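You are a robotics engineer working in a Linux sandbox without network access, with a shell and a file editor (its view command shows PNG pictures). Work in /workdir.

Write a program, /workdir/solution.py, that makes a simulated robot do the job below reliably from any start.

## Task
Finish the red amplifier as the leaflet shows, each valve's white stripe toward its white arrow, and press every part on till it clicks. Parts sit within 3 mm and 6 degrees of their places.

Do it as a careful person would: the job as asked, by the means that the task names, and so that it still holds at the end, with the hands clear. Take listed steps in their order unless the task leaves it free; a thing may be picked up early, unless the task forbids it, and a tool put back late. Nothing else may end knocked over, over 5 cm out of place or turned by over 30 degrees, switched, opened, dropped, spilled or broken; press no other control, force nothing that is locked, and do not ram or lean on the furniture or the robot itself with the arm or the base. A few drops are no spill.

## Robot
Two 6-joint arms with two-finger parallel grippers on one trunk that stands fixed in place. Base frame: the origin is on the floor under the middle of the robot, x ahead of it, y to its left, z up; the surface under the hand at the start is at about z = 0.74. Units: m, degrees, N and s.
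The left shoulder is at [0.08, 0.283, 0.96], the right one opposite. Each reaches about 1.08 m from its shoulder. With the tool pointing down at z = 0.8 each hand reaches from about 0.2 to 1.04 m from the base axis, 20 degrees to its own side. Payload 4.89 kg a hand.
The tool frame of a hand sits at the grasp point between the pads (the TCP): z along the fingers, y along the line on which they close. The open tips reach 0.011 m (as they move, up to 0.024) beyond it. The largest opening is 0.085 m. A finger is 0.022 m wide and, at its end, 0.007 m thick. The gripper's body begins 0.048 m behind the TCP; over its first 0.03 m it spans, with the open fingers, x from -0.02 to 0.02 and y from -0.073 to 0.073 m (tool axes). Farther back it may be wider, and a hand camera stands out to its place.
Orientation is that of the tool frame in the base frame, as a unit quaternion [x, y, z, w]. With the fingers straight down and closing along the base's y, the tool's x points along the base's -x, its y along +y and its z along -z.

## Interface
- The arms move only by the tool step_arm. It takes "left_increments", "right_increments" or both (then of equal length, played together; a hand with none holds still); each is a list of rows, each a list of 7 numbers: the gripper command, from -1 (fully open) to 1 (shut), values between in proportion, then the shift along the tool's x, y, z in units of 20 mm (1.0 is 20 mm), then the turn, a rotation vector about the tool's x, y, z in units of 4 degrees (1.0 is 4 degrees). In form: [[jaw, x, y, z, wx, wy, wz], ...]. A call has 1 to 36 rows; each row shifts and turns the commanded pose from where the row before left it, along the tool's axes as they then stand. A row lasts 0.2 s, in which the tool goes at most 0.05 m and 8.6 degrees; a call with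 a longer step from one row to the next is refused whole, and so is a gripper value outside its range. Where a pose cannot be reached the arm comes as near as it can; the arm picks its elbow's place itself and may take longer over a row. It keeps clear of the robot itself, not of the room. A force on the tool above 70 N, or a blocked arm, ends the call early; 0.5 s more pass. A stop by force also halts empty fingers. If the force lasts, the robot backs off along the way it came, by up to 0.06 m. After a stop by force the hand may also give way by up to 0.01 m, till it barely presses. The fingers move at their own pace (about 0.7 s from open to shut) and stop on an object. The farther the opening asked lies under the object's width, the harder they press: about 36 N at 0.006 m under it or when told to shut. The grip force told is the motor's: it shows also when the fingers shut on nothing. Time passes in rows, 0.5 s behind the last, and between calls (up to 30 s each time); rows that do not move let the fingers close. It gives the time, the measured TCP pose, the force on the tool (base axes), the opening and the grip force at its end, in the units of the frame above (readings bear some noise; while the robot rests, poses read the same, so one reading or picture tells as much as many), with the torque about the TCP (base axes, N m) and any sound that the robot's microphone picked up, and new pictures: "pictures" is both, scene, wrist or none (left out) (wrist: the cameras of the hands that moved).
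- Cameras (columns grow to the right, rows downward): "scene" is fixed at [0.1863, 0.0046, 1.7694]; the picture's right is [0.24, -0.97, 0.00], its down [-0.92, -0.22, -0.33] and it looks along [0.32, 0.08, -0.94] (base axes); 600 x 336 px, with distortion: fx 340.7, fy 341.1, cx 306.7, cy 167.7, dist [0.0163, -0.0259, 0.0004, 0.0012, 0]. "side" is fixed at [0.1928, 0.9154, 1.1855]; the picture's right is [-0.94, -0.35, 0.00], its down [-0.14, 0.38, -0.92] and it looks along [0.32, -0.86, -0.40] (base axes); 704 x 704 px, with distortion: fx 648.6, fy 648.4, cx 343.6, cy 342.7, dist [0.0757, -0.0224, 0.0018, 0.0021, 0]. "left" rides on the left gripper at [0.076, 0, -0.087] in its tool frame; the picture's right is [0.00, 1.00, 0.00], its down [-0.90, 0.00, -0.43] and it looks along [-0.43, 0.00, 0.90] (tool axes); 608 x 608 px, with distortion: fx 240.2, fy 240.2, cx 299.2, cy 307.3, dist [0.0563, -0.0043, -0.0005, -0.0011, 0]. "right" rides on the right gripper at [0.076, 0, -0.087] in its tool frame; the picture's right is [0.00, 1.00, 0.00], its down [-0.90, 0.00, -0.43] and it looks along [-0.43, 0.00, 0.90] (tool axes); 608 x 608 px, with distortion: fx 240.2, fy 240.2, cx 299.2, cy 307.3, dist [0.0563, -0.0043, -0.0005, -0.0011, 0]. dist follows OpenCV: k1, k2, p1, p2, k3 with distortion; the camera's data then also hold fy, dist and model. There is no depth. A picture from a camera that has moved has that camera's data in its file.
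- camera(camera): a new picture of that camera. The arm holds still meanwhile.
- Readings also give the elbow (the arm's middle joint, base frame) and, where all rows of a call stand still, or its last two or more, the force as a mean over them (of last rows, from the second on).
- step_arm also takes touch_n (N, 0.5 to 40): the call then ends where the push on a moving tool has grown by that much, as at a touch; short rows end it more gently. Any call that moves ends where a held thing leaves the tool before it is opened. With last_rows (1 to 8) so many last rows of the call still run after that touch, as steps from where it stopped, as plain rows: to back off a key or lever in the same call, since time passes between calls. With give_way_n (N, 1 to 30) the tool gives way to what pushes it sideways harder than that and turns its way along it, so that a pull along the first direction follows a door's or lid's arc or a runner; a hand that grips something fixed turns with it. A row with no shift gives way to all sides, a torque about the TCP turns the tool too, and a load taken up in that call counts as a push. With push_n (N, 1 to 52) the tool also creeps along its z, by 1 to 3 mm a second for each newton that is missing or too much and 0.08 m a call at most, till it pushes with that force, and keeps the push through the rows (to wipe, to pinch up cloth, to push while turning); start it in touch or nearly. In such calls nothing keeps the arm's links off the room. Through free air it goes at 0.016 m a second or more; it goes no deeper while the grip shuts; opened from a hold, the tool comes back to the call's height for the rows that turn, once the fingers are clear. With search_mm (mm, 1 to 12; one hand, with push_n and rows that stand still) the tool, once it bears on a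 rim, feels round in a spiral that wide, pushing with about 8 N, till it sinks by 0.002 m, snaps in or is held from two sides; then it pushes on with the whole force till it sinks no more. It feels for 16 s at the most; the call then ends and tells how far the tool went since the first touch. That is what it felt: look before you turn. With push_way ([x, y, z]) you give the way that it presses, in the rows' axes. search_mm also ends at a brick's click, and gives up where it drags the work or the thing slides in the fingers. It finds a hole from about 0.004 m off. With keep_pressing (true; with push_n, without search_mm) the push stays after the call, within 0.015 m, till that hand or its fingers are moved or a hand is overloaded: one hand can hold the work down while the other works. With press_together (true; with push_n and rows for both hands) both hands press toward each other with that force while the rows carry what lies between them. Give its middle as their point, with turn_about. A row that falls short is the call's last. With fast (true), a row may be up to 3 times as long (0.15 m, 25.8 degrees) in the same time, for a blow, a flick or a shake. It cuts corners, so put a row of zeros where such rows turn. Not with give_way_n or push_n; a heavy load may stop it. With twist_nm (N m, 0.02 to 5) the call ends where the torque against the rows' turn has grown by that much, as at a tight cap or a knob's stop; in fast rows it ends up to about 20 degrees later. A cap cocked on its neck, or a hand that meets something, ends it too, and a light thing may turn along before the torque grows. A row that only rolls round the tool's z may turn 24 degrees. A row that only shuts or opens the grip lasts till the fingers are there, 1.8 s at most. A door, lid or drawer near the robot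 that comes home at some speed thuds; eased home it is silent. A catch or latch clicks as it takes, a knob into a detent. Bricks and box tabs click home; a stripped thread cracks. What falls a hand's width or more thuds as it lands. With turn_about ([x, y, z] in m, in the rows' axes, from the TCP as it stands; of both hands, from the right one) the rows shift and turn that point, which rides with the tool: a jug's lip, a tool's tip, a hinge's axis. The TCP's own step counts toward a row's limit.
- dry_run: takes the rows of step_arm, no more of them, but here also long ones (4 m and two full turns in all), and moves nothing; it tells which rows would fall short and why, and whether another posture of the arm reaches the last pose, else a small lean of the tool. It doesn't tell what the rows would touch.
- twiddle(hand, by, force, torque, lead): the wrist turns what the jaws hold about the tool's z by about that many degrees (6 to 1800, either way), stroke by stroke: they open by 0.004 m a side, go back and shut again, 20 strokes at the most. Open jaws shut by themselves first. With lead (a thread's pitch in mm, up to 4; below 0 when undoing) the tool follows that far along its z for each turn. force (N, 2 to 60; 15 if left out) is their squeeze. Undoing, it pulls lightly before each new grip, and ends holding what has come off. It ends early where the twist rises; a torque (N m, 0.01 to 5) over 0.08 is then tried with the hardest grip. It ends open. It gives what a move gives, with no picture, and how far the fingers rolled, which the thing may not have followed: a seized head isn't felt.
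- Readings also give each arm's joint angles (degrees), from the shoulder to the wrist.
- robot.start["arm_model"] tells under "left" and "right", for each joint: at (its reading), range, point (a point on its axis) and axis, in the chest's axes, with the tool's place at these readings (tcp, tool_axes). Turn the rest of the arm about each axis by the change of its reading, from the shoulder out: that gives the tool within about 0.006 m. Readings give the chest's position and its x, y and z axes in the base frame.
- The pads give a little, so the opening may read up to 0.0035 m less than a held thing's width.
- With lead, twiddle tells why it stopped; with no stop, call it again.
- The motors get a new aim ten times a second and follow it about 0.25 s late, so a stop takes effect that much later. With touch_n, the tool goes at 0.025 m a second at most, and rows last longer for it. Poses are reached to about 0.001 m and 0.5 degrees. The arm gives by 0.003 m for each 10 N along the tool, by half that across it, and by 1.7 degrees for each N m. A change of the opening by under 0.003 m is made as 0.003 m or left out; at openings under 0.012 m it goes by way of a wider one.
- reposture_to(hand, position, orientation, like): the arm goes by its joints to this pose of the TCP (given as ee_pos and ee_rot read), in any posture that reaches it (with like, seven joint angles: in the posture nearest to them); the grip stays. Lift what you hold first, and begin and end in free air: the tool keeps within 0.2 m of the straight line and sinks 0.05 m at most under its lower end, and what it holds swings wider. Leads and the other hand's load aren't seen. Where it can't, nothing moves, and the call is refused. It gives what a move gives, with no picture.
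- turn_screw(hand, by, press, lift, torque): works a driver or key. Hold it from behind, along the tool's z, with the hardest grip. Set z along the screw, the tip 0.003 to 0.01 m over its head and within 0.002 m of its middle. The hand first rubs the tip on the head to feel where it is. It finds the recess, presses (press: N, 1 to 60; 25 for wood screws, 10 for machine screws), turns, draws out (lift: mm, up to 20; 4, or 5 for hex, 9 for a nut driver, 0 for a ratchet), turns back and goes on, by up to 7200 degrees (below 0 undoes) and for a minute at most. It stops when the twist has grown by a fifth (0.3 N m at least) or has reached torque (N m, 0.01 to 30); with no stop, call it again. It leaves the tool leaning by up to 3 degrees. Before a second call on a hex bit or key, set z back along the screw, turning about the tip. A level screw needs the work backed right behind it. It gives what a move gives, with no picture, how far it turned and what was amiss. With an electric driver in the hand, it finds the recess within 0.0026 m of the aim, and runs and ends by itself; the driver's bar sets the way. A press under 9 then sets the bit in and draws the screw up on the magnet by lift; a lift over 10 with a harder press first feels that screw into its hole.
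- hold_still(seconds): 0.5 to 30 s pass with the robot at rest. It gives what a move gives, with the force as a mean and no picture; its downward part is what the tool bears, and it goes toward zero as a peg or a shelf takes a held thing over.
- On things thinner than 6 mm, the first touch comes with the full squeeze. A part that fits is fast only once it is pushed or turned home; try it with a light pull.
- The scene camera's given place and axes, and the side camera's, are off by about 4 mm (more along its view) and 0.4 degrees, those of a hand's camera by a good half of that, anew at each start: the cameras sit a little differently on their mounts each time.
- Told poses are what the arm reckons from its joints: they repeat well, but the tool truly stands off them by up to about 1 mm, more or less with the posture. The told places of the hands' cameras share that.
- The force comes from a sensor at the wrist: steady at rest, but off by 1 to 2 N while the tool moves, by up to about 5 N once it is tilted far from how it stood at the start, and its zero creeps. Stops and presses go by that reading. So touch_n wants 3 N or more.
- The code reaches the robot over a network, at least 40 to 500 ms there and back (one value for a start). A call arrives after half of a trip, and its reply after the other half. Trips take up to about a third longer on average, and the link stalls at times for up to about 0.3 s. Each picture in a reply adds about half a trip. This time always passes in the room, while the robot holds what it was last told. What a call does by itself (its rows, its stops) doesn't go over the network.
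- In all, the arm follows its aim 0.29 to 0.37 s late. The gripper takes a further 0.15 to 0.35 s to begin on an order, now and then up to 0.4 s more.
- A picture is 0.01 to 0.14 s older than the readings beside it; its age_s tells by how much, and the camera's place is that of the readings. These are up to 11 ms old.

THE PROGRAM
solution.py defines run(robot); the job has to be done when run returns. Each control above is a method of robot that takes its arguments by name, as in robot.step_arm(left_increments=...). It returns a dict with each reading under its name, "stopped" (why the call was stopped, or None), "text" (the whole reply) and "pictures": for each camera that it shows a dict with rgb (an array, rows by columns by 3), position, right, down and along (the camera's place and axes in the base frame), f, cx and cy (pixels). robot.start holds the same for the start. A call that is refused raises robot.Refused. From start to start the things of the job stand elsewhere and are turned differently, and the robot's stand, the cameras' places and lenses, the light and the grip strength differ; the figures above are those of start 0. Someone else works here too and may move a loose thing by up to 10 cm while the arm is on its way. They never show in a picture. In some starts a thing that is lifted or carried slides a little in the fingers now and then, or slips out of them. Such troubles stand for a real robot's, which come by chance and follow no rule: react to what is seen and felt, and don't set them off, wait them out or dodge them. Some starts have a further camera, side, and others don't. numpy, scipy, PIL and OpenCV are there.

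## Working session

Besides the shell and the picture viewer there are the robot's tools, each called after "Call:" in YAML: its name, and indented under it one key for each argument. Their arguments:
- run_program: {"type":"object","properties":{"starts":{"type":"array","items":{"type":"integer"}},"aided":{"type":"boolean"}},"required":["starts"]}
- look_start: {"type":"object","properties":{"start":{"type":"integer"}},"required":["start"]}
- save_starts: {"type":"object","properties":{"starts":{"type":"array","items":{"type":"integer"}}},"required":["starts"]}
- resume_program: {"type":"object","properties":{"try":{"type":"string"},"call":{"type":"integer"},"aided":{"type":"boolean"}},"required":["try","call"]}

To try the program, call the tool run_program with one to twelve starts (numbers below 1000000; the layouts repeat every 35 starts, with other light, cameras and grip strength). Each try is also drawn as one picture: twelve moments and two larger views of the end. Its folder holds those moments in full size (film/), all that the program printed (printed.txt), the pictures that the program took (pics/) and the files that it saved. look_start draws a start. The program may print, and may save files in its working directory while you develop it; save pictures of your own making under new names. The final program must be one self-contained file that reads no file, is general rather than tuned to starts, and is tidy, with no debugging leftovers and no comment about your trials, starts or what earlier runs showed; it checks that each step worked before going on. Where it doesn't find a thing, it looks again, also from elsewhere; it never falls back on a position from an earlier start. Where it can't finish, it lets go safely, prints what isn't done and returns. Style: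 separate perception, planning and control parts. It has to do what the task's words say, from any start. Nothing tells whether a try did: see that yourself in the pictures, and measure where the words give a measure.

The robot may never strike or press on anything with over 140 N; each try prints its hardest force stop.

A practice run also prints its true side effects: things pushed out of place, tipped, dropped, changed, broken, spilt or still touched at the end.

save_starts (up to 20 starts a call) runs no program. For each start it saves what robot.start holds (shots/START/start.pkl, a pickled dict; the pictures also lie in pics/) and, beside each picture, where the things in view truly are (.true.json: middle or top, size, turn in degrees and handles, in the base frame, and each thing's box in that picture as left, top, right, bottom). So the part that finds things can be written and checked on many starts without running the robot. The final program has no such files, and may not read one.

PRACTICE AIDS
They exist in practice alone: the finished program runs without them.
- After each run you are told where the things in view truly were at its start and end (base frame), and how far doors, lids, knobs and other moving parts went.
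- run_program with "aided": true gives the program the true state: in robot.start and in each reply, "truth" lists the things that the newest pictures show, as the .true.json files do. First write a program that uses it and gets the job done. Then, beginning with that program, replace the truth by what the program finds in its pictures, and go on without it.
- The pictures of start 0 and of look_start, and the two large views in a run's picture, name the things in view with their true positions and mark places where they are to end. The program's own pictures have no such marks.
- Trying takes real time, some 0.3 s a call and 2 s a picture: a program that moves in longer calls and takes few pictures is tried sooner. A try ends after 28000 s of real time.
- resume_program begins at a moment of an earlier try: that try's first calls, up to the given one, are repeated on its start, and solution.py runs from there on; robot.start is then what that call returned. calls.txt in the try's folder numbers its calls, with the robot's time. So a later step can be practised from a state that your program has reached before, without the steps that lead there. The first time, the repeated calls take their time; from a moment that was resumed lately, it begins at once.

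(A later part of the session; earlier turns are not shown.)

```bash
cd /workdir/dev; cat src/60_job* 
```

```text
class Job:
    """The work on the amplifier, step by step."""

    def __init__(self, robot):
        self.arms = {hand: Arm(robot, hand) for hand in HANDS}
        self.bench = Bench()
        self.overviews = {}
        self.tried = []    # grasps
        self.effort = 0    # how often the part in question has been searched for
        self.calibrated = self.surveyed = False

    def partner(self, arm):
        return self.arms[OTHER[arm.hand]]

    # Getting about

    def obstacles(self, arm):
        other = self.partner(arm)
        return (self.bench.things if self.bench.amplifier else []) + [Balls(other.pose, other.balls)]

    def park(self, arm, far=False):
        rest = Pose(np.array([0.42, (0.7 if far else 0.48) * SIDE[arm.hand], 1.08]), DOWN)
        if np.linalg.norm(arm.pose.centre - rest.centre) > 0.02:
            arm.travel([rest], self.obstacles(arm))

    def go(self, arm, goals):
        """Send the other arm out of the way, and this one to the first goal that it can get to."""
        self.park(self.partner(arm), far=any(pose.centre[1] * SIDE[arm.hand] < -0.2 for pose in [arm.pose, *goals]))
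        return arm.travel(goals, self.obstacles(arm))

    # Looking

    def look_at(self, arm, target, distance, bearing, lean, yaw=180.0):
        arm.open()
        self.go(arm, plan_vantages(arm.hand, target, distance, bearing, lean, self.bench.things, yaw))
        return arm.look()

    def map_table(self):
        """Find the fixtures from high up, with more and other views as long as one is in doubt."""
        self.overviews = {hand: [] for hand in HANDS}
        for places in ([(0.68, 0.2, 0), (0.44, 0.25, 0)], [(0.7, 0.15, 20)], [(0.55, 0.05, 0), (0.55, 0.42, 0)]):
            for hand, arm in self.arms.items():
                arm.open()
                for x, y, tilt in places:
                    goal = Pose(np.array([x, y * SIDE[hand], 1.1]), turn([0, -1, 0], tilt) @ DOWN)
                    self.go(arm, [goal, goal.shifted([-0.05, 0, 0])])
                    self.overviews[hand].append(arm.look())
            if self.bench.map(sum(self.overviews.values(), [])):
                return
        if self.bench.amplifier.score < 0.5:
            raise Setback("the amplifier was not found")

    def calibrate(self, arm):
        """Find how the camera sits on its hand, from three views of the amplifier."""
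        target = self.bench.amplifier.at([0, -0.02, DECK * MM])
        views = [self.look_at(arm, target + 0.045 * direction(yaw), 0.2, 0, 0, yaw) for yaw in (90, 180, 270)]
        amplifier, mount = fit_amplifier(self.bench.amplifier, views, calibrate=True)
        if amplifier.score < 0.4 or np.linalg.norm(amplifier.centre - self.bench.amplifier.centre) > 0.015:
            raise Setback("the amplifier is not where it was")
        self.bench.amplifier, arm.mount = amplifier, mount

    def survey(self):
        self.map_table()
        if not self.calibrated:
            for arm in self.arms.values():
                self.calibrate(arm)
            self.calibrated = True
            self.map_table()
        self.surveyed = True

    def search(self, shape):
        """Look for a kind of part round its board at first; later for all parts, and from place to place."""
        bench, effort = self.bench, self.effort
        own, other = sorted(bench.boards, key=lambda board: board.shape is not board_of(shape))
        near, far = sorted(bench.leaflet.at([[-0.32, 0, 0], [0.32, 0, 0]]), key=own.distance)
        middle = [own.centre, bench.amplifier.centre, own.centre, near, other.centre, far][effort % 6]
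        arm = self.arms["left" if middle[1] > 0 else "right"]
        views = [self.look_at(arm, middle + [x, 0, 0], 0.3, bearing + 30 * effort, 15)
                 for x, bearing in ((-0.06, -90), (0.06, -90), (0.06, 90), (-0.06, 90))]
        half = 0.5 if effort else 0.3 if own.shape is VALVE_BOARD else 0.2
        bench.find_parts(views + self.overviews[arm.hand], bench.kin(shape, effort > 0), middle, half, 12, effort > 0)
        self.effort += 1

    def look_closely(self, arm, guess):
        """See a guessed part from near by; return it if it shows plainly there."""
        bench, doubt = self.bench, max(self.effort - 1, 0)
        views = [self.look_at(arm, guess.centre, 0.2, bearing + 60 * doubt, 22) for bearing in (120, 0, -120)]
        shapes = bench.kin(guess.shape, doubt > 0)
        views, grounds = bench.find_parts(views, shapes, guess.centre, 0.065, 5, bench.on_deck(guess))
        near = [part for part in bench.parts if part.shape is guess.shape and np.linalg.norm(part.centre - guess.centre) < 0.04]
        part = min(near, key=lambda part: np.linalg.norm(part.centre - guess.centre), default=None)
        if part is None or part.score < 0.24 - 0.02 * min(doubt, 6):
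            bench.keep([other for other in bench.candidates if other is not guess and other is not part])
            return None
        rested = at_rest(part, views, grounds)
        part.centre, part.rotation = rested.centre, rested.rotation
        return part

    # Fetching

    def grasps(self, arm, part, give=0.0):
        return plan_grasps(arm.hand, part, self.bench.fixtures, self.bench.parts, self.tried, give)

    def handiest(self, parts):
        """Of some parts, the one that is best to grasp: (merit, arm, part)."""
        options = []
        for part in parts:
            near = self.arms["left" if part.centre[1] > self.bench.amplifier.centre[1] else "right"]
            for arm in (near, self.partner(near)):
                merit = max((grasp.merit for grasp in self.grasps(arm, part)), default=0) - 2 * (arm is not near)
                options.append((merit + 30 * min(part.score - 0.25, 0) + 8 * self.bench.on_deck(part), arm, part))
                if merit > 10:
                    break
        return max(options, key=lambda option: option[0])

    def locate(self, shape):
        """Find a loose part of a shape, or one that is in its way; return the arm to take it and the part."""
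        misses = 0
        while self.effort < 14:
            guesses = [part for part in self.bench.parts if part.shape is shape]
            if not guesses or misses > 2:
                self.search(shape)
                misses = 0
                continue
            _, arm, guess = self.handiest(guesses)
            part = self.look_closely(arm, guess)
            misses += 1
            if part:
                merit, arm, _ = self.handiest([part])
                neighbours = [other for other in self.bench.parts if other is not part and other.score > 0.25
                              and clearance(part_balls(other)[:, :3], [part]).min() < other.shape.radius + 0.02]
                better = self.handiest(neighbours) if merit < 8 and neighbours else (0,)
                return better[1:] if better[0] > max(merit, 8) else (arm, part)
        return None, None

    def pick(self, arm, part):
        """Take a part off the table; return the grasp."""
        grasps = self.grasps(arm, part) or self.grasps(arm, part, 2 * MM) or self.grasps(arm, part, 5 * MM)
        if not grasps:
            raise Setback(f"there is no way to grasp the {part.shape.name}")
        grasps = [grasp for grasp in grasps if grasp.merit > grasps[0].merit - 3][:12]
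        tried, self.tried = self.tried, self.tried + [grasp.pose for grasp in grasps]    # all, if none can be reached
        grasp = grasps[self.go(arm, [grasp.pose.ahead(-0.07) for grasp in grasps])]
        self.tried = tried + [grasp.pose]
        arm.grip(grasp.opening)
        arm.settle(grasp.pose.ahead(-0.03))
        if not arm.feel(grasp.pose, 5):
            arm.settle(grasp.pose)
        if np.linalg.norm(grasp.pose.centre - arm.pose.centre) > 3 * MM:
            raise Setback(f"the fingers did not get round the {part.shape.name}")
        arm.take(part, grasp.width)
        self.bench.forget(part)
        arm.move(arm.pose.shifted(0.06 * UP))
        return grasp

    def put_down(self, arm):
        bench, opening = self.bench, min(arm.width + 0.014, FULLY_OPEN)
        layings = plan_layings(arm.hand, arm.held, opening, bench.free_spots(arm.pose.centre), bench.things)
        poses = list(islice(layings, 12))
        pose = poses[self.go(arm, [pose.shifted(0.03 * UP) for pose in poses])]
        arm.feel(pose.shifted(-0.008 * UP), 4, 0.002)
        bench.mark_laid(arm.let_go())
        arm.move(arm.pose.ahead(-0.06))

    def inspect(self, arm):
        """Show the held part to the other hand's camera, and learn what it is and how it sits in the fingers."""
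        viewer, views = self.partner(arm), []
        showings = list(islice(plan_showings(arm.hand, arm.held, self.bench.things), 6))
        shows, eye = showings[arm.travel([shows[0] for shows, _ in showings], self.obstacles(arm))]
        viewer.open()
        viewer.travel([eye], self.obstacles(viewer))
        for pose in shows:
            arm.move(pose)
            views.append(viewer.look().of_hand(arm.pose, finger_corners(arm.width)))
        held = fit_in_hand(arm.held, views, self.bench.missing)
        if held.shape in KNOBS:
            held = head_up(held, views + [arm.look(480).of_hand(arm.pose, [])])
        elif held.shape in VALVES and is_upright(held):
            held = find_stripe(centre_on_disc(held, views), views)
        arm.held = held

    def hand_over(self, giver):
        """Let the other hand take the held part by its head; return that arm, or None if there is no way to."""
        taker = self.partner(giver)
        plans = list(islice(plan_handovers(giver.hand, giver.held, self.bench.things), 8))
        if not plans:
            return None
        taker.move(taker.pose.ahead(-0.08))
        give, take = plans[giver.travel([give for give, _ in plans], self.obstacles(giver))]
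        take = giver.pose @ give.inverse() @ take
        taker.grip(giver.width + 0.02)
        taker.travel([take.ahead(-0.075)], self.obstacles(taker))
        taker.settle(take.ahead(-0.045))
        if taker.feel(take, 6):
            raise Setback("the hands met")
        taker.settle(take)
        taker.take(giver.pose @ giver.held, giver.width)
        giver.let_go(0.035)
        giver.move(giver.pose.ahead(-0.07))
        return taker

    def make_ready(self, arm, shape, doubt):
        """See how the part sits in the hand, and change hands if need be; return the arm that can fit it, or None."""
        if doubt or shape is not JACK or not is_upright(arm.held):
            self.inspect(arm)
        if arm.held.shape is shape and not is_upright(arm.held):
            taker = self.hand_over(arm)
            if taker:
                arm = taker
                self.inspect(arm)
        stripe_unclear = shape in VALVES and arm.held.score < max(4 - doubt, 1.5)
        if arm.held.shape is shape and is_upright(arm.held) and not stripe_unclear:
            return arm
        self.put_down(arm)
        return None

    # Fitting

    def check_amplifier(self, arm, views, doubt):
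        """Add a view past the held part and fit the amplifier's pose anew; tell whether it is still where it was."""
        bench = self.bench
        views.append(arm.look().without([Balls(arm.pose, part_balls(arm.held)), *bench.home]))
        amplifier, _ = fit_amplifier(bench.amplifier, views)
        if amplifier.score < 0.38 - 0.05 * doubt:
            return False
        bench.amplifier = amplifier
        return True

    def follow_amplifier(self, arm):
        bench = self.bench
        views = [self.look_at(arm, bench.amplifier.centre, 0.36, bearing, 12) for bearing in (90, -90)]
        bench.amplifier = find_fixture(AMPLIFIER, views, bench.floor, "red", 0.043, 0.17)

    def tool_over(self, arm, seat, roll, height):
        return ((self.bench.amplifier @ seat.part).rolled(roll) @ arm.held.inverse()).shifted(height * UP)

    def approach(self, arm, seat):
        """Bring the held part close over its seat; return its roll there, or None if the arm can't take that pose.

        On the way the hand's camera passes over the amplifier's middle, where it sees all of it.
        """
        bench, high = self.bench, HEADROOM + 0.015 - seat.part.ahead(-seat.part.shape.length / 2).centre[2]
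        for doubt in range(3):
            rolls, views = plan_fittings(arm.hand, arm.held, bench.amplifier @ seat.part, bench.things)[:8], []
            if not rolls:
                return None
            poses = [self.tool_over(arm, seat, roll, high) for roll in rolls]
            vantages = [pose.shifted((bench.amplifier.centre - pose.at(CAMERA)) * [share, share, 0])
                        for pose in poses for share in (1, 0.5, 0)]
            roll = rolls[self.go(arm, vantages) // 3]
            if self.check_amplifier(arm, views, doubt):
                arm.move(*(self.tool_over(arm, seat, roll, height) for height in (high, seat.entry + 0.012)))
                if self.check_amplifier(arm, views, doubt):
                    return roll
                arm.move(self.tool_over(arm, seat, roll, high))
            self.follow_amplifier(self.partner(arm))
        raise Setback("the amplifier does not stay in its place")

    def insert(self, arm, seat, roll):
        """Lower the held part, feeling round for the way in if need be; return the tool's home if it is caught."""
        home = self.tool_over(arm, seat, roll, 0)
        arm.settle(home.shifted((seat.entry + 0.004) * UP))
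        arm.feel(home, 4, 0.002)
        for _ in range(3):
            if arm.pose.centre[2] - home.centre[2] > seat.caught:
                arm.seek()
                home = home.shifted((arm.pose.centre - home.centre) * [1, 1, 0])
        return home if arm.pose.centre[2] - home.centre[2] <= seat.caught else None

    def true_up(self, arm, seat, home):
        """Let a valve stand loose in its socket, look at it, and take it again to turn its stripe to the arrow.

        Return the tool's home if the stripe was seen to point right.
        """
        bench = self.bench
        for _ in range(4):
            valve = replace(arm.let_go(0.012), rotation=(bench.amplifier @ seat.part).rotation)
            bench.mark_laid(valve)
            arm.move(home.shifted(0.06 * UP))
            head, front, yaw = valve.ahead(0.02).centre, bearing_of(valve.rotation[:, 0]), bearing_of(home.rotation[:, 0])
            views = [self.look_at(arm, head, 0.14, front + swing, 35, yaw) for swing in (-20, 20)]
            twist, plainness = stripe_twist(valve, views)
            self.go(arm, [home.shifted(0.06 * UP)])
            self.take_again(arm, valve, home)
            bench.forget(valve)
            if plainness < 0.5:
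                break
            if abs(twist) < 2.2:
                return home
            home = valve.rolled(-twist) @ valve.inverse() @ home
            arm.settle(home)
        return None

    def take_again(self, arm, part, grip):
        arm.grip(2 * part.shape.radius + 0.012)
        arm.settle(grip.shifted(0.04 * UP))
        arm.feel(grip, 5)
        arm.take(part, 2 * part.shape.radius)

    def fit(self, arm, seat):
        """Set the held part into its seat and press it home; tell whether that worked. If not, the hand keeps it."""
        roll = self.approach(arm, seat)
        if roll is None:
            return False
        arm.clicked = False
        home = self.insert(arm, seat, roll)
        if home and seat.part.shape in VALVES:
            home = self.true_up(arm, seat, home)
        if home and self.press_home(arm, seat, home):
            self.bench.mark_fitted(seat.part)
            return True
        arm.move(arm.pose.shifted((seat.entry + 0.04) * UP))
        return False

    def press_home(self, arm, seat, home):
        """Press the held part on till it clicks; tell whether it is fast. If not, it is in the hand again.

        Without a click, the shut fingers press on its head, and at last it is tried with a light pull.
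        """
        part = self.bench.amplifier @ seat.part
        arm.press(home.shifted(-0.014 * UP))
        arm.let_go(0.012)
        arm.move(home.shifted(0.06 * UP))
        if not arm.clicked:
            contact = Pose(part.ahead(part.shape.length / 2).centre, frame(-UP, home.rotation[:, 0])).ahead(-tip_reach(0))
            arm.grip(0)
            arm.settle(contact.ahead(-seat.caught - 0.005))
            arm.press(contact.ahead(0.018), 36)
            arm.move(contact.ahead(-0.04))
        if not arm.clicked:
            self.take_again(arm, part, home)
            if not arm.tug():
                return False
            arm.let_go(0.012)
            arm.move(home.shifted(0.06 * UP))
        return True

    # The whole

    def recover(self):
        """Back both hands off, lay down what they hold and forget where things were."""
        self.surveyed = False
        for arm in sorted(self.arms.values(), key=lambda arm: arm.held is not None):
            for _ in range(3):
                try:
                    if room(arm.pose, arm.balls, self.obstacles(arm)) < 0.03:
                        arm.move(arm.pose.ahead(-0.05))
                    if arm.held:
                        self.put_down(arm)
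                    self.park(arm)
                    break
                except Setback as setback:
                    print(setback)

    def complete(self, seats):
        """Fit a part on the first of some like seats on which it clicks; return that seat, or None."""
        shape, self.effort = seats[0].part.shape, 0
        for attempt in range(14):
            try:
                if not self.surveyed:
                    self.survey()
                arm, part = self.locate(shape)
                if part is None:
                    break
                if self.pick(arm, part).firm and part.shape is shape:
                    for retry, seat in enumerate(seats * 2):
                        arm = arm and self.make_ready(arm, shape, attempt + retry)
                        if arm and self.fit(arm, seat):
                            return seat
                if arm:
                    self.put_down(arm)
            except Setback as setback:
                print(f"Setback: {setback}.")
                self.recover()
        return None


def run(robot):
    job, left = Job(robot), list(STEPS)
    while left:
        seat = job.complete([seat for seat in left if seat.part.shape is left[0].part.shape])
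        if seat is None:
            break
        left.remove(seat)
        print(f"The {seat.name} is fitted.")
    job.recover()
    if left:
        print("Not done: " + ", ".join(seat.name for seat in left) + ".")
```

```bash
cd /workdir/dev; cat src/20_view* src/22_match*
```

```text
# ---------------------------------------------------------------------------------------------
# Perception
# ---------------------------------------------------------------------------------------------

CLEAR_ROWS = 338    # a hand camera sees past the open fingers down to this row
LINES = ("edge", "dark line", "bright line")
COLOURS = ("red", "wood", "tinted", "pale", "dark", "white", "brown", "gold")


class View:
    """One undistorted, white-balanced picture with its camera's pose and its edge and colour maps."""

    def __init__(self, picture, mount=np.zeros(6), rows=CLEAR_ROWS):
        self.lens = np.array([[picture["f"], 0, picture["cx"]],
                              [0, picture.get("fy", picture["f"]), picture["cy"]], [0, 0, 1]])
        axes = np.array([picture["right"], picture["down"], picture["along"]], float).T
        self.told = np.array(picture["position"], float), Rotation.from_matrix(axes).as_matrix()
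        self.set_mount(mount)
        rgb = np.ascontiguousarray(picture["rgb"])
        dist = np.array(picture.get("dist", np.zeros(5)), float)
        maps = cv2.initUndistortRectifyMap(self.lens, dist, None, self.lens, (rgb.shape[1], rows), cv2.CV_32FC1)
        self.rgb = self.balance(cv2.remap(rgb.astype(np.float32), *maps, cv2.INTER_CUBIC).clip(0, 255))
        inside = cv2.remap(np.ones(rgb.shape[:2], np.float32), *maps, cv2.INTER_LINEAR) > 0.999
        self.valid = cv2.erode(np.float32(inside), np.ones((7, 7)), borderValue=0)
        self.layers = {}

    def set_mount(self, mount):
        """Correct the told pose by a shift (m) and a turn (rad) in the camera's own axes."""
        eye, axes = self.told
        self.eye = eye + axes @ mount[:3]
        self.axes = axes @ Rotation.from_rotvec(mount[3:]).as_matrix()
        self.matrix = self.lens @ self.axes.T

    @staticmethod
    def balance(rgb):
        """Scale the channels so that the commonest pale colour, the table's, is a middle grey."""
        small = cv2.resize(rgb, None, fx=0.25, fy=0.25, interpolation=cv2.INTER_AREA).reshape(-1, 3) + 1
        tint = np.log(small[:, ::2] / small[:, 1:2])
        pale = (small[:, 1] > 50) & (small.max(1) < 240)
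        centre = np.zeros(2)
        for radius in (0.25, 0.15, 0.08, 0.05):
            near = pale & (np.linalg.norm(tint - centre, axis=1) < radius)
            if near.sum() < 50:
                return rgb
            centre = np.median(tint[near], axis=0)
        gain = 150 / np.clip(np.percentile(small[near, 1], 70), 80, 200)
        even = rgb * np.float32(gain * np.exp([-centre[0], 0, -centre[1]]))
        glare = np.clip((rgb - 235) / 15, 0, 1)
        return even + glare * (even.max(-1, keepdims=True) - even)

    def without(self, things):
        """This view with the parts of the picture that show the given things blanked out."""
        rows, columns = np.mgrid[1.5:self.valid.shape[0]:4, 1.5:self.valid.shape[1]:4]
        points = self.cast(columns + 1j * rows, TABLE + MM)
        back, free = unit(self.eye - points), np.ones(rows.shape, bool)
        for _ in range(8):
            gap = clearance(points, things)
            free &= gap > 3 * MM
            points += back * np.clip(gap, 8 * MM, 0.04)[..., None]
        return self.masked(cv2.resize(np.float32(free), self.valid.shape[::-1]) > 0.5)

    def masked(self, keep):
        view = copy(self)
        view.valid, view.layers = self.valid * keep, {"slope": self.layer("slope")}
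        return view

    def of_hand(self, tool, fingers):
        """This view in a gripper's tool frame. A finger that stands in front gives no marks, and takes none away."""
        view = copy(self)
        view.told = tool.local(self.eye), tool.rotation.T @ self.axes
        view.set_mount(np.zeros(6))
        keep = np.ones(self.valid.shape, np.uint8)
        for corners in fingers:
            if unit(view.eye)[1] * np.sign(corners[0, 1]) > 0.3:
                pixels = view.project(corners)
                cv2.fillConvexPoly(keep, cv2.convexHull(np.int32([pixels.real + 0.5, pixels.imag + 0.5]).T), 0)
        view = view.masked(keep)
        view.layers["seen"] = self.valid
        return view

    def project(self, points):
        """Pixels of points, as complex numbers: column + 1j * row."""
        q = (points - self.eye) @ self.matrix.T
        depth = np.maximum(q[..., 2], 1e-3)
        return (q[..., 0] + 1j * q[..., 1]) / depth

    def cast(self, pixels, height):
        """Where the rays through pixels meet the level plane at a height."""
        ray = np.stack([pixels.real, pixels.imag, np.ones(np.shape(pixels))], -1) @ np.linalg.inv(self.matrix).T
        return self.eye + ray * ((height - self.eye[2]) / np.minimum(ray[..., 2], -1e-3))[..., None]

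    def read(self, layer, pixels):
        """A layer's values at pixels; zero outside the picture."""
        image = self.layer(layer)
        flat = np.ravel(pixels).astype(np.complex64)
        grid = np.resize(flat, (flat.size // 1024 + 1, 1024)).view(np.float32).reshape(-1, 1024, 2)
        values = cv2.remap(image, grid, None, cv2.INTER_LINEAR)
        return values.reshape(-1, *image.shape[2:])[:flat.size].reshape(np.shape(pixels) + image.shape[2:])

    def edge_at(self, points, tangents):
        """How plainly edges run through points along their tangents: up to 1, and below 0 if they run across."""
        pixels = self.project(points)
        along = (self.project(points + MM * tangents) - pixels) ** 2
        edge = self.read(("blurred", "edge", 0.6), pixels)
        return -(edge[..., 0] * along.real + edge[..., 1] * along.imag) / (np.abs(along) + 1e-9)

    def layer(self, name):
        if name not in self.layers:
            kind, *arguments = name if isinstance(name, tuple) else (name,)
            image = self.colour(kind) if kind in COLOURS else getattr(self, "make_" + kind.replace(" ", "_"))(*arguments)
            self.layers[name] = np.float32(image * (self.valid[..., None] if image.ndim == 3 else self.valid))
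        return self.layers[name]

    def make_seen(self):
        return self.valid

    def make_clear(self):
        return self.valid

    def make_light(self):
        return self.rgb.min(-1)

    def make_stark(self):
        """How much lighter or darker each pixel is than the ground round it."""
        light = cv2.GaussianBlur(self.rgb, (0, 0), 0.8).max(-1).clip(0, 255)
        ground = cv2.medianBlur(np.uint8(light), 61)
        return np.clip((np.abs(np.log((light + 10) / (ground + 10.0))) - 0.08) / 0.4, 0, 1)

    def make_slope(self):
        """Gradient of lightness and of two tints, in units of the picture's grain: 3 x (dx, dy)."""
        r, g, b = np.log(self.rgb + 25).transpose(2, 0, 1)
        slopes = []
        for channel, blur, floor in (((r + 2 * g + b) / 4, 0.7, 0.012), (r - g, 1.1, 0.012), (g - b, 1.1, 0.012)):
            smooth = cv2.GaussianBlur(channel, (0, 0), blur)
            dx, dy = cv2.Scharr(smooth, -1, 1, 0) / 32, cv2.Scharr(smooth, -1, 0, 1) / 32
            grain = np.median(np.hypot(dx, dy)[self.valid > 0])
            slopes += [d / np.hypot(floor, 2.5 * grain) for d in (dx, dy)]
        return np.dstack(slopes)

    def make_edge(self):
        """Thinned edges as vectors of doubled angle, of length 0 (faint) to 1 (plain)."""
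        slope = self.layer("slope")
        doubled = ((slope[..., 0::2] + 1j * slope[..., 1::2]) ** 2).sum(-1)
        size = np.abs(doubled) + 1e-6
        across = np.sqrt(doubled / size)
        columns, rows = np.meshgrid(*(np.arange(n, dtype=np.float32) for n in size.shape[::-1]))
        beside = [cv2.remap(size, columns + k * across.real, rows + k * across.imag, cv2.INTER_LINEAR)
                  for k in (-1.5, 1.5)]
        crest = np.clip(2 * (size - np.maximum(*beside)) / size + 0.5, 0, 1)
        sharp = np.maximum(size - np.minimum(*beside), 0)
        edge = doubled / size * crest * sharp / (sharp + 1)
        return np.dstack([edge.real, edge.imag])

    def make_dark_line(self, sign=1):
        """Thin dark lines, in the same form as the edges."""
        dx, dy = sign * self.layer("slope")[..., :2].transpose(2, 0, 1)
        xx, yy, xy = (cv2.Scharr(d, -1, *order) / 32 for d, order in ((dx, (1, 0)), (dy, (0, 1)), (dx, (0, 1))))
        doubled = xx - yy + 2j * xy
        depth = np.maximum(np.minimum(np.abs(doubled), xx + yy) - 0.5 * np.hypot(dx, dy), 0) ** 2
        lines = doubled / (np.abs(doubled) + 1e-6) * depth / (depth + 0.5)
        return np.dstack([lines.real, lines.imag])

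    def make_bright_line(self):
        return self.make_dark_line(-1)

    def make_blurred(self, kind, blur):
        marks = cv2.GaussianBlur(self.layer(kind), (0, 0), blur) * np.hypot(1, 1.5 * blur)
        return marks / np.maximum(np.linalg.norm(marks, axis=-1, keepdims=True), 1)

    def make_busy(self):
        return cv2.GaussianBlur(np.linalg.norm(self.layer(("blurred", "edge", 1.0)), axis=-1) ** 2, (0, 0), 2)

    def colour(self, name):
        """How well each pixel has the colour of that name, from 0 to 1."""
        r, g, b = np.log(cv2.GaussianBlur(self.rgb, (0, 0), 0.8) + 10).transpose(2, 0, 1)

        def above(value, low, high):
            return np.clip((value - low) / (high - low), 0, 1)

        tinted = above(np.hypot(r - g, g - b), 0.1, 0.22)
        return {"red": lambda: above(r - g, 0.1, 0.3) * above(r - g - 2 * np.abs(g - b), 0, 0.15),
                "wood": lambda: above(g - b, 0.09, 0.18) * above(r - g, -0.1, -0.04) * above(g - b - r + g, -0.1, 0),
                "white": lambda: (1 - tinted) * above(g - cv2.blur(g, (41, 41)), 0.1, 0.35),
                "brown": lambda: above(r - b, 0.1, 0.25) * above(-r, -4.9, -4.7) * above(g - b, 0, 0.05),
                "gold": lambda: above(g - b - np.abs(r - g) / 2, 0.35, 0.6),
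                "tinted": lambda: tinted,
                "pale": lambda: (1 - tinted) * above(g, 4.2, 4.6),
                "dark": lambda: above(-np.maximum(r, g), -4.9, -4.3)}[name]()


@dataclass(eq=False)
class Thing(Placed):
    """A shape at a place. For a round part only the z axis of the rotation counts."""
    shape: Shape
    centre: np.ndarray
    rotation: np.ndarray
    score: float = 0.0

    def distance(self, points):
        """Signed distance of points from the thing's solid body."""
        p = self.local(points)
        if self.shape.radius:
            return box_distance(np.stack([np.hypot(p[..., 0], p[..., 1]) - self.shape.radius,
                                          np.abs(p[..., 2]) - self.shape.length / 2], -1))
        return np.min([box_distance(np.maximum(box[:, 0] - p, p - box[:, 1])) for box in self.shape.boxes], axis=0)


class Patch:
    """An area of a level grid, as a solid that stands `height` over the table."""

    def __init__(self, grid, area, height):
        self.corner, self.step, self.top = grid[0, 0, :2], grid[1, 0, 0] - grid[0, 0, 0], TABLE + height
        self.gap = np.where(area, 0.5 - distance_transform_edt(area), distance_transform_edt(~area) - 0.5) * self.step
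        self.gap += not area.any()

    def distance(self, points):
        cells = np.moveaxis((points[..., :2] - self.corner) / self.step, -1, 0)
        gap = map_coordinates(self.gap, cells.reshape(2, -1), order=1, mode="nearest").reshape(cells.shape[1:])
        return box_distance(np.stack([gap, points[..., 2] - self.top], -1))


def box_distance(excess):
    return np.linalg.norm(np.maximum(excess, 0), axis=-1) + np.minimum(excess.max(-1), 0)


def clearance(points, things):
    return np.min([np.full(np.shape(points)[:-1], 1.0)] + [thing.distance(points) for thing in things], axis=0)


BLURS = np.array([0.6, 1.0, 1.6, 2.5, 4.0, 6.0])


def match(shape, views, centres, rotations, slack, stride=1):
    """How well the views bear out each of a stack of poses, with marks allowed to be `slack` off."""
    total, sight = np.zeros(len(centres)), np.zeros(len(centres))
    for view in views:
        index = np.flatnonzero(view.read("seen", view.project(centres)) + (not shape.radius))
        for chunk in np.array_split(index, len(index) // 4000 + 1) if len(index) else []:
            score, trust = match_view(shape, view, centres[chunk], rotations[chunk], slack, stride)
            total[chunk] += trust * score
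            sight[chunk] += trust
    return total / (sight + (0.6 if shape.radius else 0.3))


def match_view(shape, view, centres, rotations, slack, stride):
    """Scores of poses in one view, and the trust that this view deserves for each."""
    offset = view.eye - centres
    distance = np.linalg.norm(offset, axis=1)
    axes = frame(rotations[:, :, 2], offset + 1e-6) if shape.radius else rotations
    matrix, origin = np.float32(view.matrix @ axes), np.float32(-offset @ view.matrix.T)
    eye = np.float32(np.einsum("ni,nij->nj", offset, axes))
    blur = BLURS[np.argmin(np.abs(np.log(BLURS * np.median(distance) / (slack * view.lens[0, 0]))))]

    def pixels_of(points):
        x, y, z = (matrix[:, k] @ np.float32(points.T) + origin[:, k, None] for k in range(3))
        return (x + 1j * y) / np.maximum(z, 1e-3)

    sight = np.float32(unit(eye))
    scores = seen = 0
    for layer, samples in shape.cues.items():
        every = stride if len(samples) > 8 * stride else 1
        points, tangents, facing, weights = np.split(samples[every // 2::every], [3, 6, 7], axis=1)
        pixels = pixels_of(points)
        if layer in LINES:
            x, y, z = (matrix[:, k] @ tangents.T for k in range(3))
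            along = (x + 1j * y - pixels * z) ** 2
            marks = view.read(("blurred", layer, blur), pixels)
            values = -(marks[..., 0] * along.real + marks[..., 1] * along.imag) / (np.abs(along) + 1e-9)
            values *= np.sqrt(np.maximum(1 - (sight @ tangents.T) ** 2, 0))
        else:
            values = view.read(layer, pixels)
        scores += every * (values * (eye[:, 2:] * facing.T >= points[:, 2] * facing.T)) @ weights
        if layer == "edge":
            seen = view.read("seen", pixels).mean(1)
    end_on = sight[:, 2] ** 2
    trust = np.maximum(2.5 * seen - 1.5, 0) if shape.radius else seen    # a part counts only where most of it shows
    return (scores[:, 0] * (1 - end_on) + scores[:, 1] * end_on) / np.maximum(seen, 0.1), trust ** 2 / distance


def score_of(thing, views, slack=MM):
    return match(thing.shape, views, thing.centre[None], thing.rotation[None], slack)[0]


def refine(things, views, spread, sway, rounds=12, slack=None, free=False):
    """Improve poses of one shape by a narrowing random search.

    They shift by about `spread` and turn by about `sway`: on the level, or if `free` in every way.
    """
    shape, count, tries = things[0].shape, len(things), 60 if free else 30
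    centres, rotations = np.array([t.centre for t in things]), np.array([t.rotation for t in things])
    random = np.random.default_rng(0)
    for scale in np.geomspace(1, 0.12, rounds):
        shift, twist = random.normal(size=(2, count, tries, 3)) * scale
        shift[:, 0] = twist[:, 0] = 0
        if not free:
            shift[..., 2] = twist[..., :2] = 0
        tried = centres[:, None] + shift * spread
        turned = Rotation.from_rotvec(twist.reshape(-1, 3) * sway, degrees=True).as_matrix()
        turned = turned.reshape(count, tries, 3, 3) @ rotations[:, None]
        scores = match(shape, views, tried.reshape(-1, 3), turned.reshape(-1, 3, 3),
                       max(spread * scale * 0.8, slack or 0.5 * MM)).reshape(count, tries)
        best = np.arange(count), scores.argmax(1)
        centres, rotations = tried[best], turned[best]
    return [Thing(shape, c, r, s) for c, r, s in zip(centres, rotations, scores[best])]


def best_apart(scores, centres, count, gap):
    """Indices of the best few poses that lie at least `gap` from each other."""
    scores, chosen = np.array(scores, float), []
    while len(chosen) < count and np.isfinite(scores).any():
        chosen.append(int(scores.argmax()))
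        scores[np.linalg.norm(centres - centres[chosen[-1]], axis=-1) < gap] = -np.inf
    return chosen


def level_grid(step, height, middle=(0.6, 0.0), half=(0.45, 0.75)):
    xs, ys = (np.arange(m - h, m + h, step) for m, h in zip(middle, half))
    return np.stack([*np.meshgrid(xs, ys, indexing="ij"), np.full((len(xs), len(ys)), height)], -1)


def top_map(views, layer, grid):
    """A layer's mean over the views, as it lies on a level grid."""
    pixels = [view.project(grid) for view in views]
    seen = sum(view.read("seen", p) for view, p in zip(views, pixels))
    return sum(view.read(layer, p) for view, p in zip(views, pixels)) / np.maximum(seen, 0.5)


def find_floor(views):
    """The area beyond the table, and the bearing of one of the table's edges.

    The table is the rectangle with the most pale top and the least brown floor in it.
    """
    step = 5 * MM
    grid = level_grid(step, TABLE)
    floorlike = top_map(views, "brown", grid) - 0.4 * top_map(views, "pale", grid) - 0.1 * top_map(views, "seen", grid)

    def outside(bearing):
        depths = [np.int32((2 + grid @ direction(bearing + 90 * side)) / step + 0.5) for side in range(4)]
        cuts = np.array([depth < np.median(depth[floorlike < -0.3]) - 0.1 / step for depth in depths])
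        for side in [0, 1, 2, 3] * 2:
            cuts[side] = False
            gains = np.cumsum(np.bincount(depths[side].ravel(), (floorlike * ~cuts.any(0)).ravel()))
            cuts[side] = (depths[side] <= gains.argmax()) & (gains.max() > 100)
        return cuts.any(0)

    square = max(range(90), key=lambda bearing: floorlike[outside(bearing)].sum())
    return Patch(grid, outside(square), 0), square


def find_wall(floor, square, leaflet):
    """The wall along the table's edge behind the leaflet, and the area that it and the floor take up."""
    grid = level_grid(5 * MM, TABLE)
    back = direction(square + 90 * round((bearing_of(leaflet.rotation[:, 1]) - square) / 90))
    beyond, depth = floor.distance(grid - MM * UP) < 0, grid @ back
    behind = depth > max(depth[~beyond].min() + TABLE_DEPTH, leaflet.at([0, LEAFLET.boxes[0, 1, 1], 0]) @ back)
    return Patch(grid, behind, 2), Patch(grid, beyond | behind, 0)


def find_clutter(views):
    """Other work that stands on the table, from views in which all known things are blanked out."""
    grid = level_grid(6 * MM, TABLE)
    area = np.uint8(top_map(views, "tinted", grid + 0.01 * UP) > 0.5)
    for operation, size in ((cv2.MORPH_OPEN, 3), (cv2.MORPH_CLOSE, 7), (cv2.MORPH_OPEN, 11)):
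        area = cv2.morphologyEx(area, operation, np.ones((size, size)))
    return Patch(grid, area > 0, 0.04)


def find_litter(views):
    """Wherever the table is not bare."""
    grid = level_grid(6 * MM, TABLE)
    marks = top_map(views, "busy", grid) + top_map(views, "tinted", grid) + 1 - top_map(views, "seen", grid)
    return Patch(grid, cv2.blur(marks, (3, 3)) > 0.15, 0.01)


def find_fixture(shape, views, floor, colour, height, size, known=()):
    """The best pose of an upright thing, sought around the free squares that have most of its colour."""
    step = 0.012
    grid = level_grid(step, TABLE)
    share = top_map(views, colour, grid + height * UP) * (clearance(grid, known) > 0.02)
    share *= floor.distance(grid) > 0
    share, grid = cv2.blur(share, (round(size / step) | 1,) * 2).ravel(), grid.reshape(-1, 3)
    peaks = grid[best_apart(share, grid, 6 if known else 2, size)]
    places = grid[np.linalg.norm(grid[:, None] - peaks, axis=-1).min(1) < 0.045]
    yaws = turn(UP, np.arange(0, 360, 10.0))
    centres, rotations = np.repeat(places, len(yaws), 0), np.tile(yaws, (len(places), 1, 1))

    def oddness(centre, rotation):    # the kit stands around the amplifier, and the leaflet faces it
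        away = centre - known[0].centre if known else np.zeros(3)
        faces_away = (shape is LEAFLET) * (dot(away, rotation[..., 1]) < 0)
        return 3 * np.maximum(np.linalg.norm(away, axis=-1) - 0.36, 0) + faces_away

    scores = match(shape, views, centres, rotations, 8 * MM, 3) - oddness(centres, rotations)
    seeds = best_apart(scores, np.hstack([centres, 0.1 * rotations[:, :, 0]]), 10, 0.03)
    found = refine([Thing(shape, centres[i], rotations[i]) for i in seeds], views, 7 * MM, 4, slack=2 * MM)
    found += [replace(turned, score=score_of(turned, views, 2 * MM)) for turned in (thing.rolled(180.0) for thing in found)]
    return max(found, key=lambda thing: thing.score - oddness(thing.centre, thing.rotation))


def snap_to_edges(view, points, tangents, reach):
    """For edge samples: the nearest like edge within `reach` pixels, the normal and the edge's strength."""
    pixels = view.project(points)
    normal = 1j * (view.project(points + 1e-4 * tangents) - pixels)
    normal /= np.abs(normal) + 1e-12
    steps = np.arange(-reach - 0.5, reach + 0.6, 0.5)
    slope = view.read("slope", pixels[:, None] + steps * normal[:, None])
    along = (slope[..., 0::2] + 1j * slope[..., 1::2]) / normal[:, None, None]
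    size = np.sqrt(np.maximum(np.sum(along.real ** 2 - along.imag ** 2, -1), 0))
    before, middle, after = size[:, :-2], size[:, 1:-1], size[:, 2:]
    strength = middle / (middle + 2) * (middle > before) * (middle >= after)
    pick = np.arange(len(points)), np.argmax(strength * np.exp(-0.5 * (steps[1:-1] / reach) ** 2), 1)
    vertex = 0.25 * (before - after)[pick] / np.minimum((before - 2 * middle + after)[pick], -1e-6)
    found = pixels + (steps[1:-1][pick[1]] + vertex.clip(-0.5, 0.5)) * normal
    return found, normal, strength[pick] * view.read("seen", pixels)


def plain_edges(view, amplifier):
    """Points and tangents of the amplifier's edges that neither its transformer hides nor a side wall confounds."""
    points, tangents = np.split(AMPLIFIER.cues["edge"][:, :6], 2, axis=1)
    sight = unit(amplifier.local(view.eye) - points)
    hidden = amplifier.distance(amplifier.at(points + sight * np.linspace(0.02, 0.06, 9)[:, None, None])).min(0) < 2 * MM
    walled = np.isclose(points[:, 2], DECK * MM) & (dot(sight, np.cross(tangents, UP)) > -0.02)
    return points[~hidden & ~walled], tangents[~hidden & ~walled]


def agreement(view, amplifier):
    """How well the amplifier's edges show where they should; a middling value if the view holds few of them."""
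    points, tangents = plain_edges(view, amplifier)
    points, tangents = amplifier.at(points), tangents @ amplifier.rotation.T
    return (view.edge_at(points, tangents).sum() + 7) / (view.read("seen", view.project(points)).sum() + 15)


def fit_amplifier(amplifier, views, calibrate=False):
    """Fit the amplifier's pose to its edges; if asked, also the camera's seat on its mount.

    The first view has to show it whole. The score tells how well the edges agree in the worst view.
    """
    scale = np.array([MM, MM, 2 * MM] + [np.radians(0.1)] * 3)

    def posed(x):
        if calibrate:
            for view in views:
                view.set_mount(x[3:] * scale)
        return Thing(AMPLIFIER, amplifier.centre + [x[0] * MM, x[1] * MM, 0], turn(UP, x[2]) @ amplifier.rotation)

    x = np.zeros(9 if calibrate else 3)
    seeds = [replace(amplifier, shape=AMPLIFIER_EDGES)] * 5
    guesses = [max(refine(seeds, [view], 4 * MM, 1), key=lambda guess: agreement(view, guess))
               for view in views[:None if calibrate else 1]]
    edges = [plain_edges(view, amplifier) for view in views]
    for reach in (3, 2.5, 2, 1.5, 1.5):
        snaps = [snap_to_edges(view, guess.at(points), tangents @ guess.rotation.T, reach)
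                 for view, guess, (points, tangents) in zip(views, cycle(guesses), edges)]

        def misfit(x):
            thing = posed(x)
            gaps = np.concatenate([((view.project(thing.at(points)) - found) / normal).real * strength
                                   for view, (points, _), (found, normal, strength) in zip(views, edges, snaps)])
            return np.append(gaps / (1 + (gaps / (0.25 * reach)) ** 2) ** 0.35, 0.2 * x[3:])

        x = least_squares(misfit, x, max_nfev=20).x
        guesses = [posed(x)]
    thing = posed(x)
    thing.score = min(agreement(view, thing) for view in views)
    return thing, x[3:] * scale[:len(x) - 3]
```

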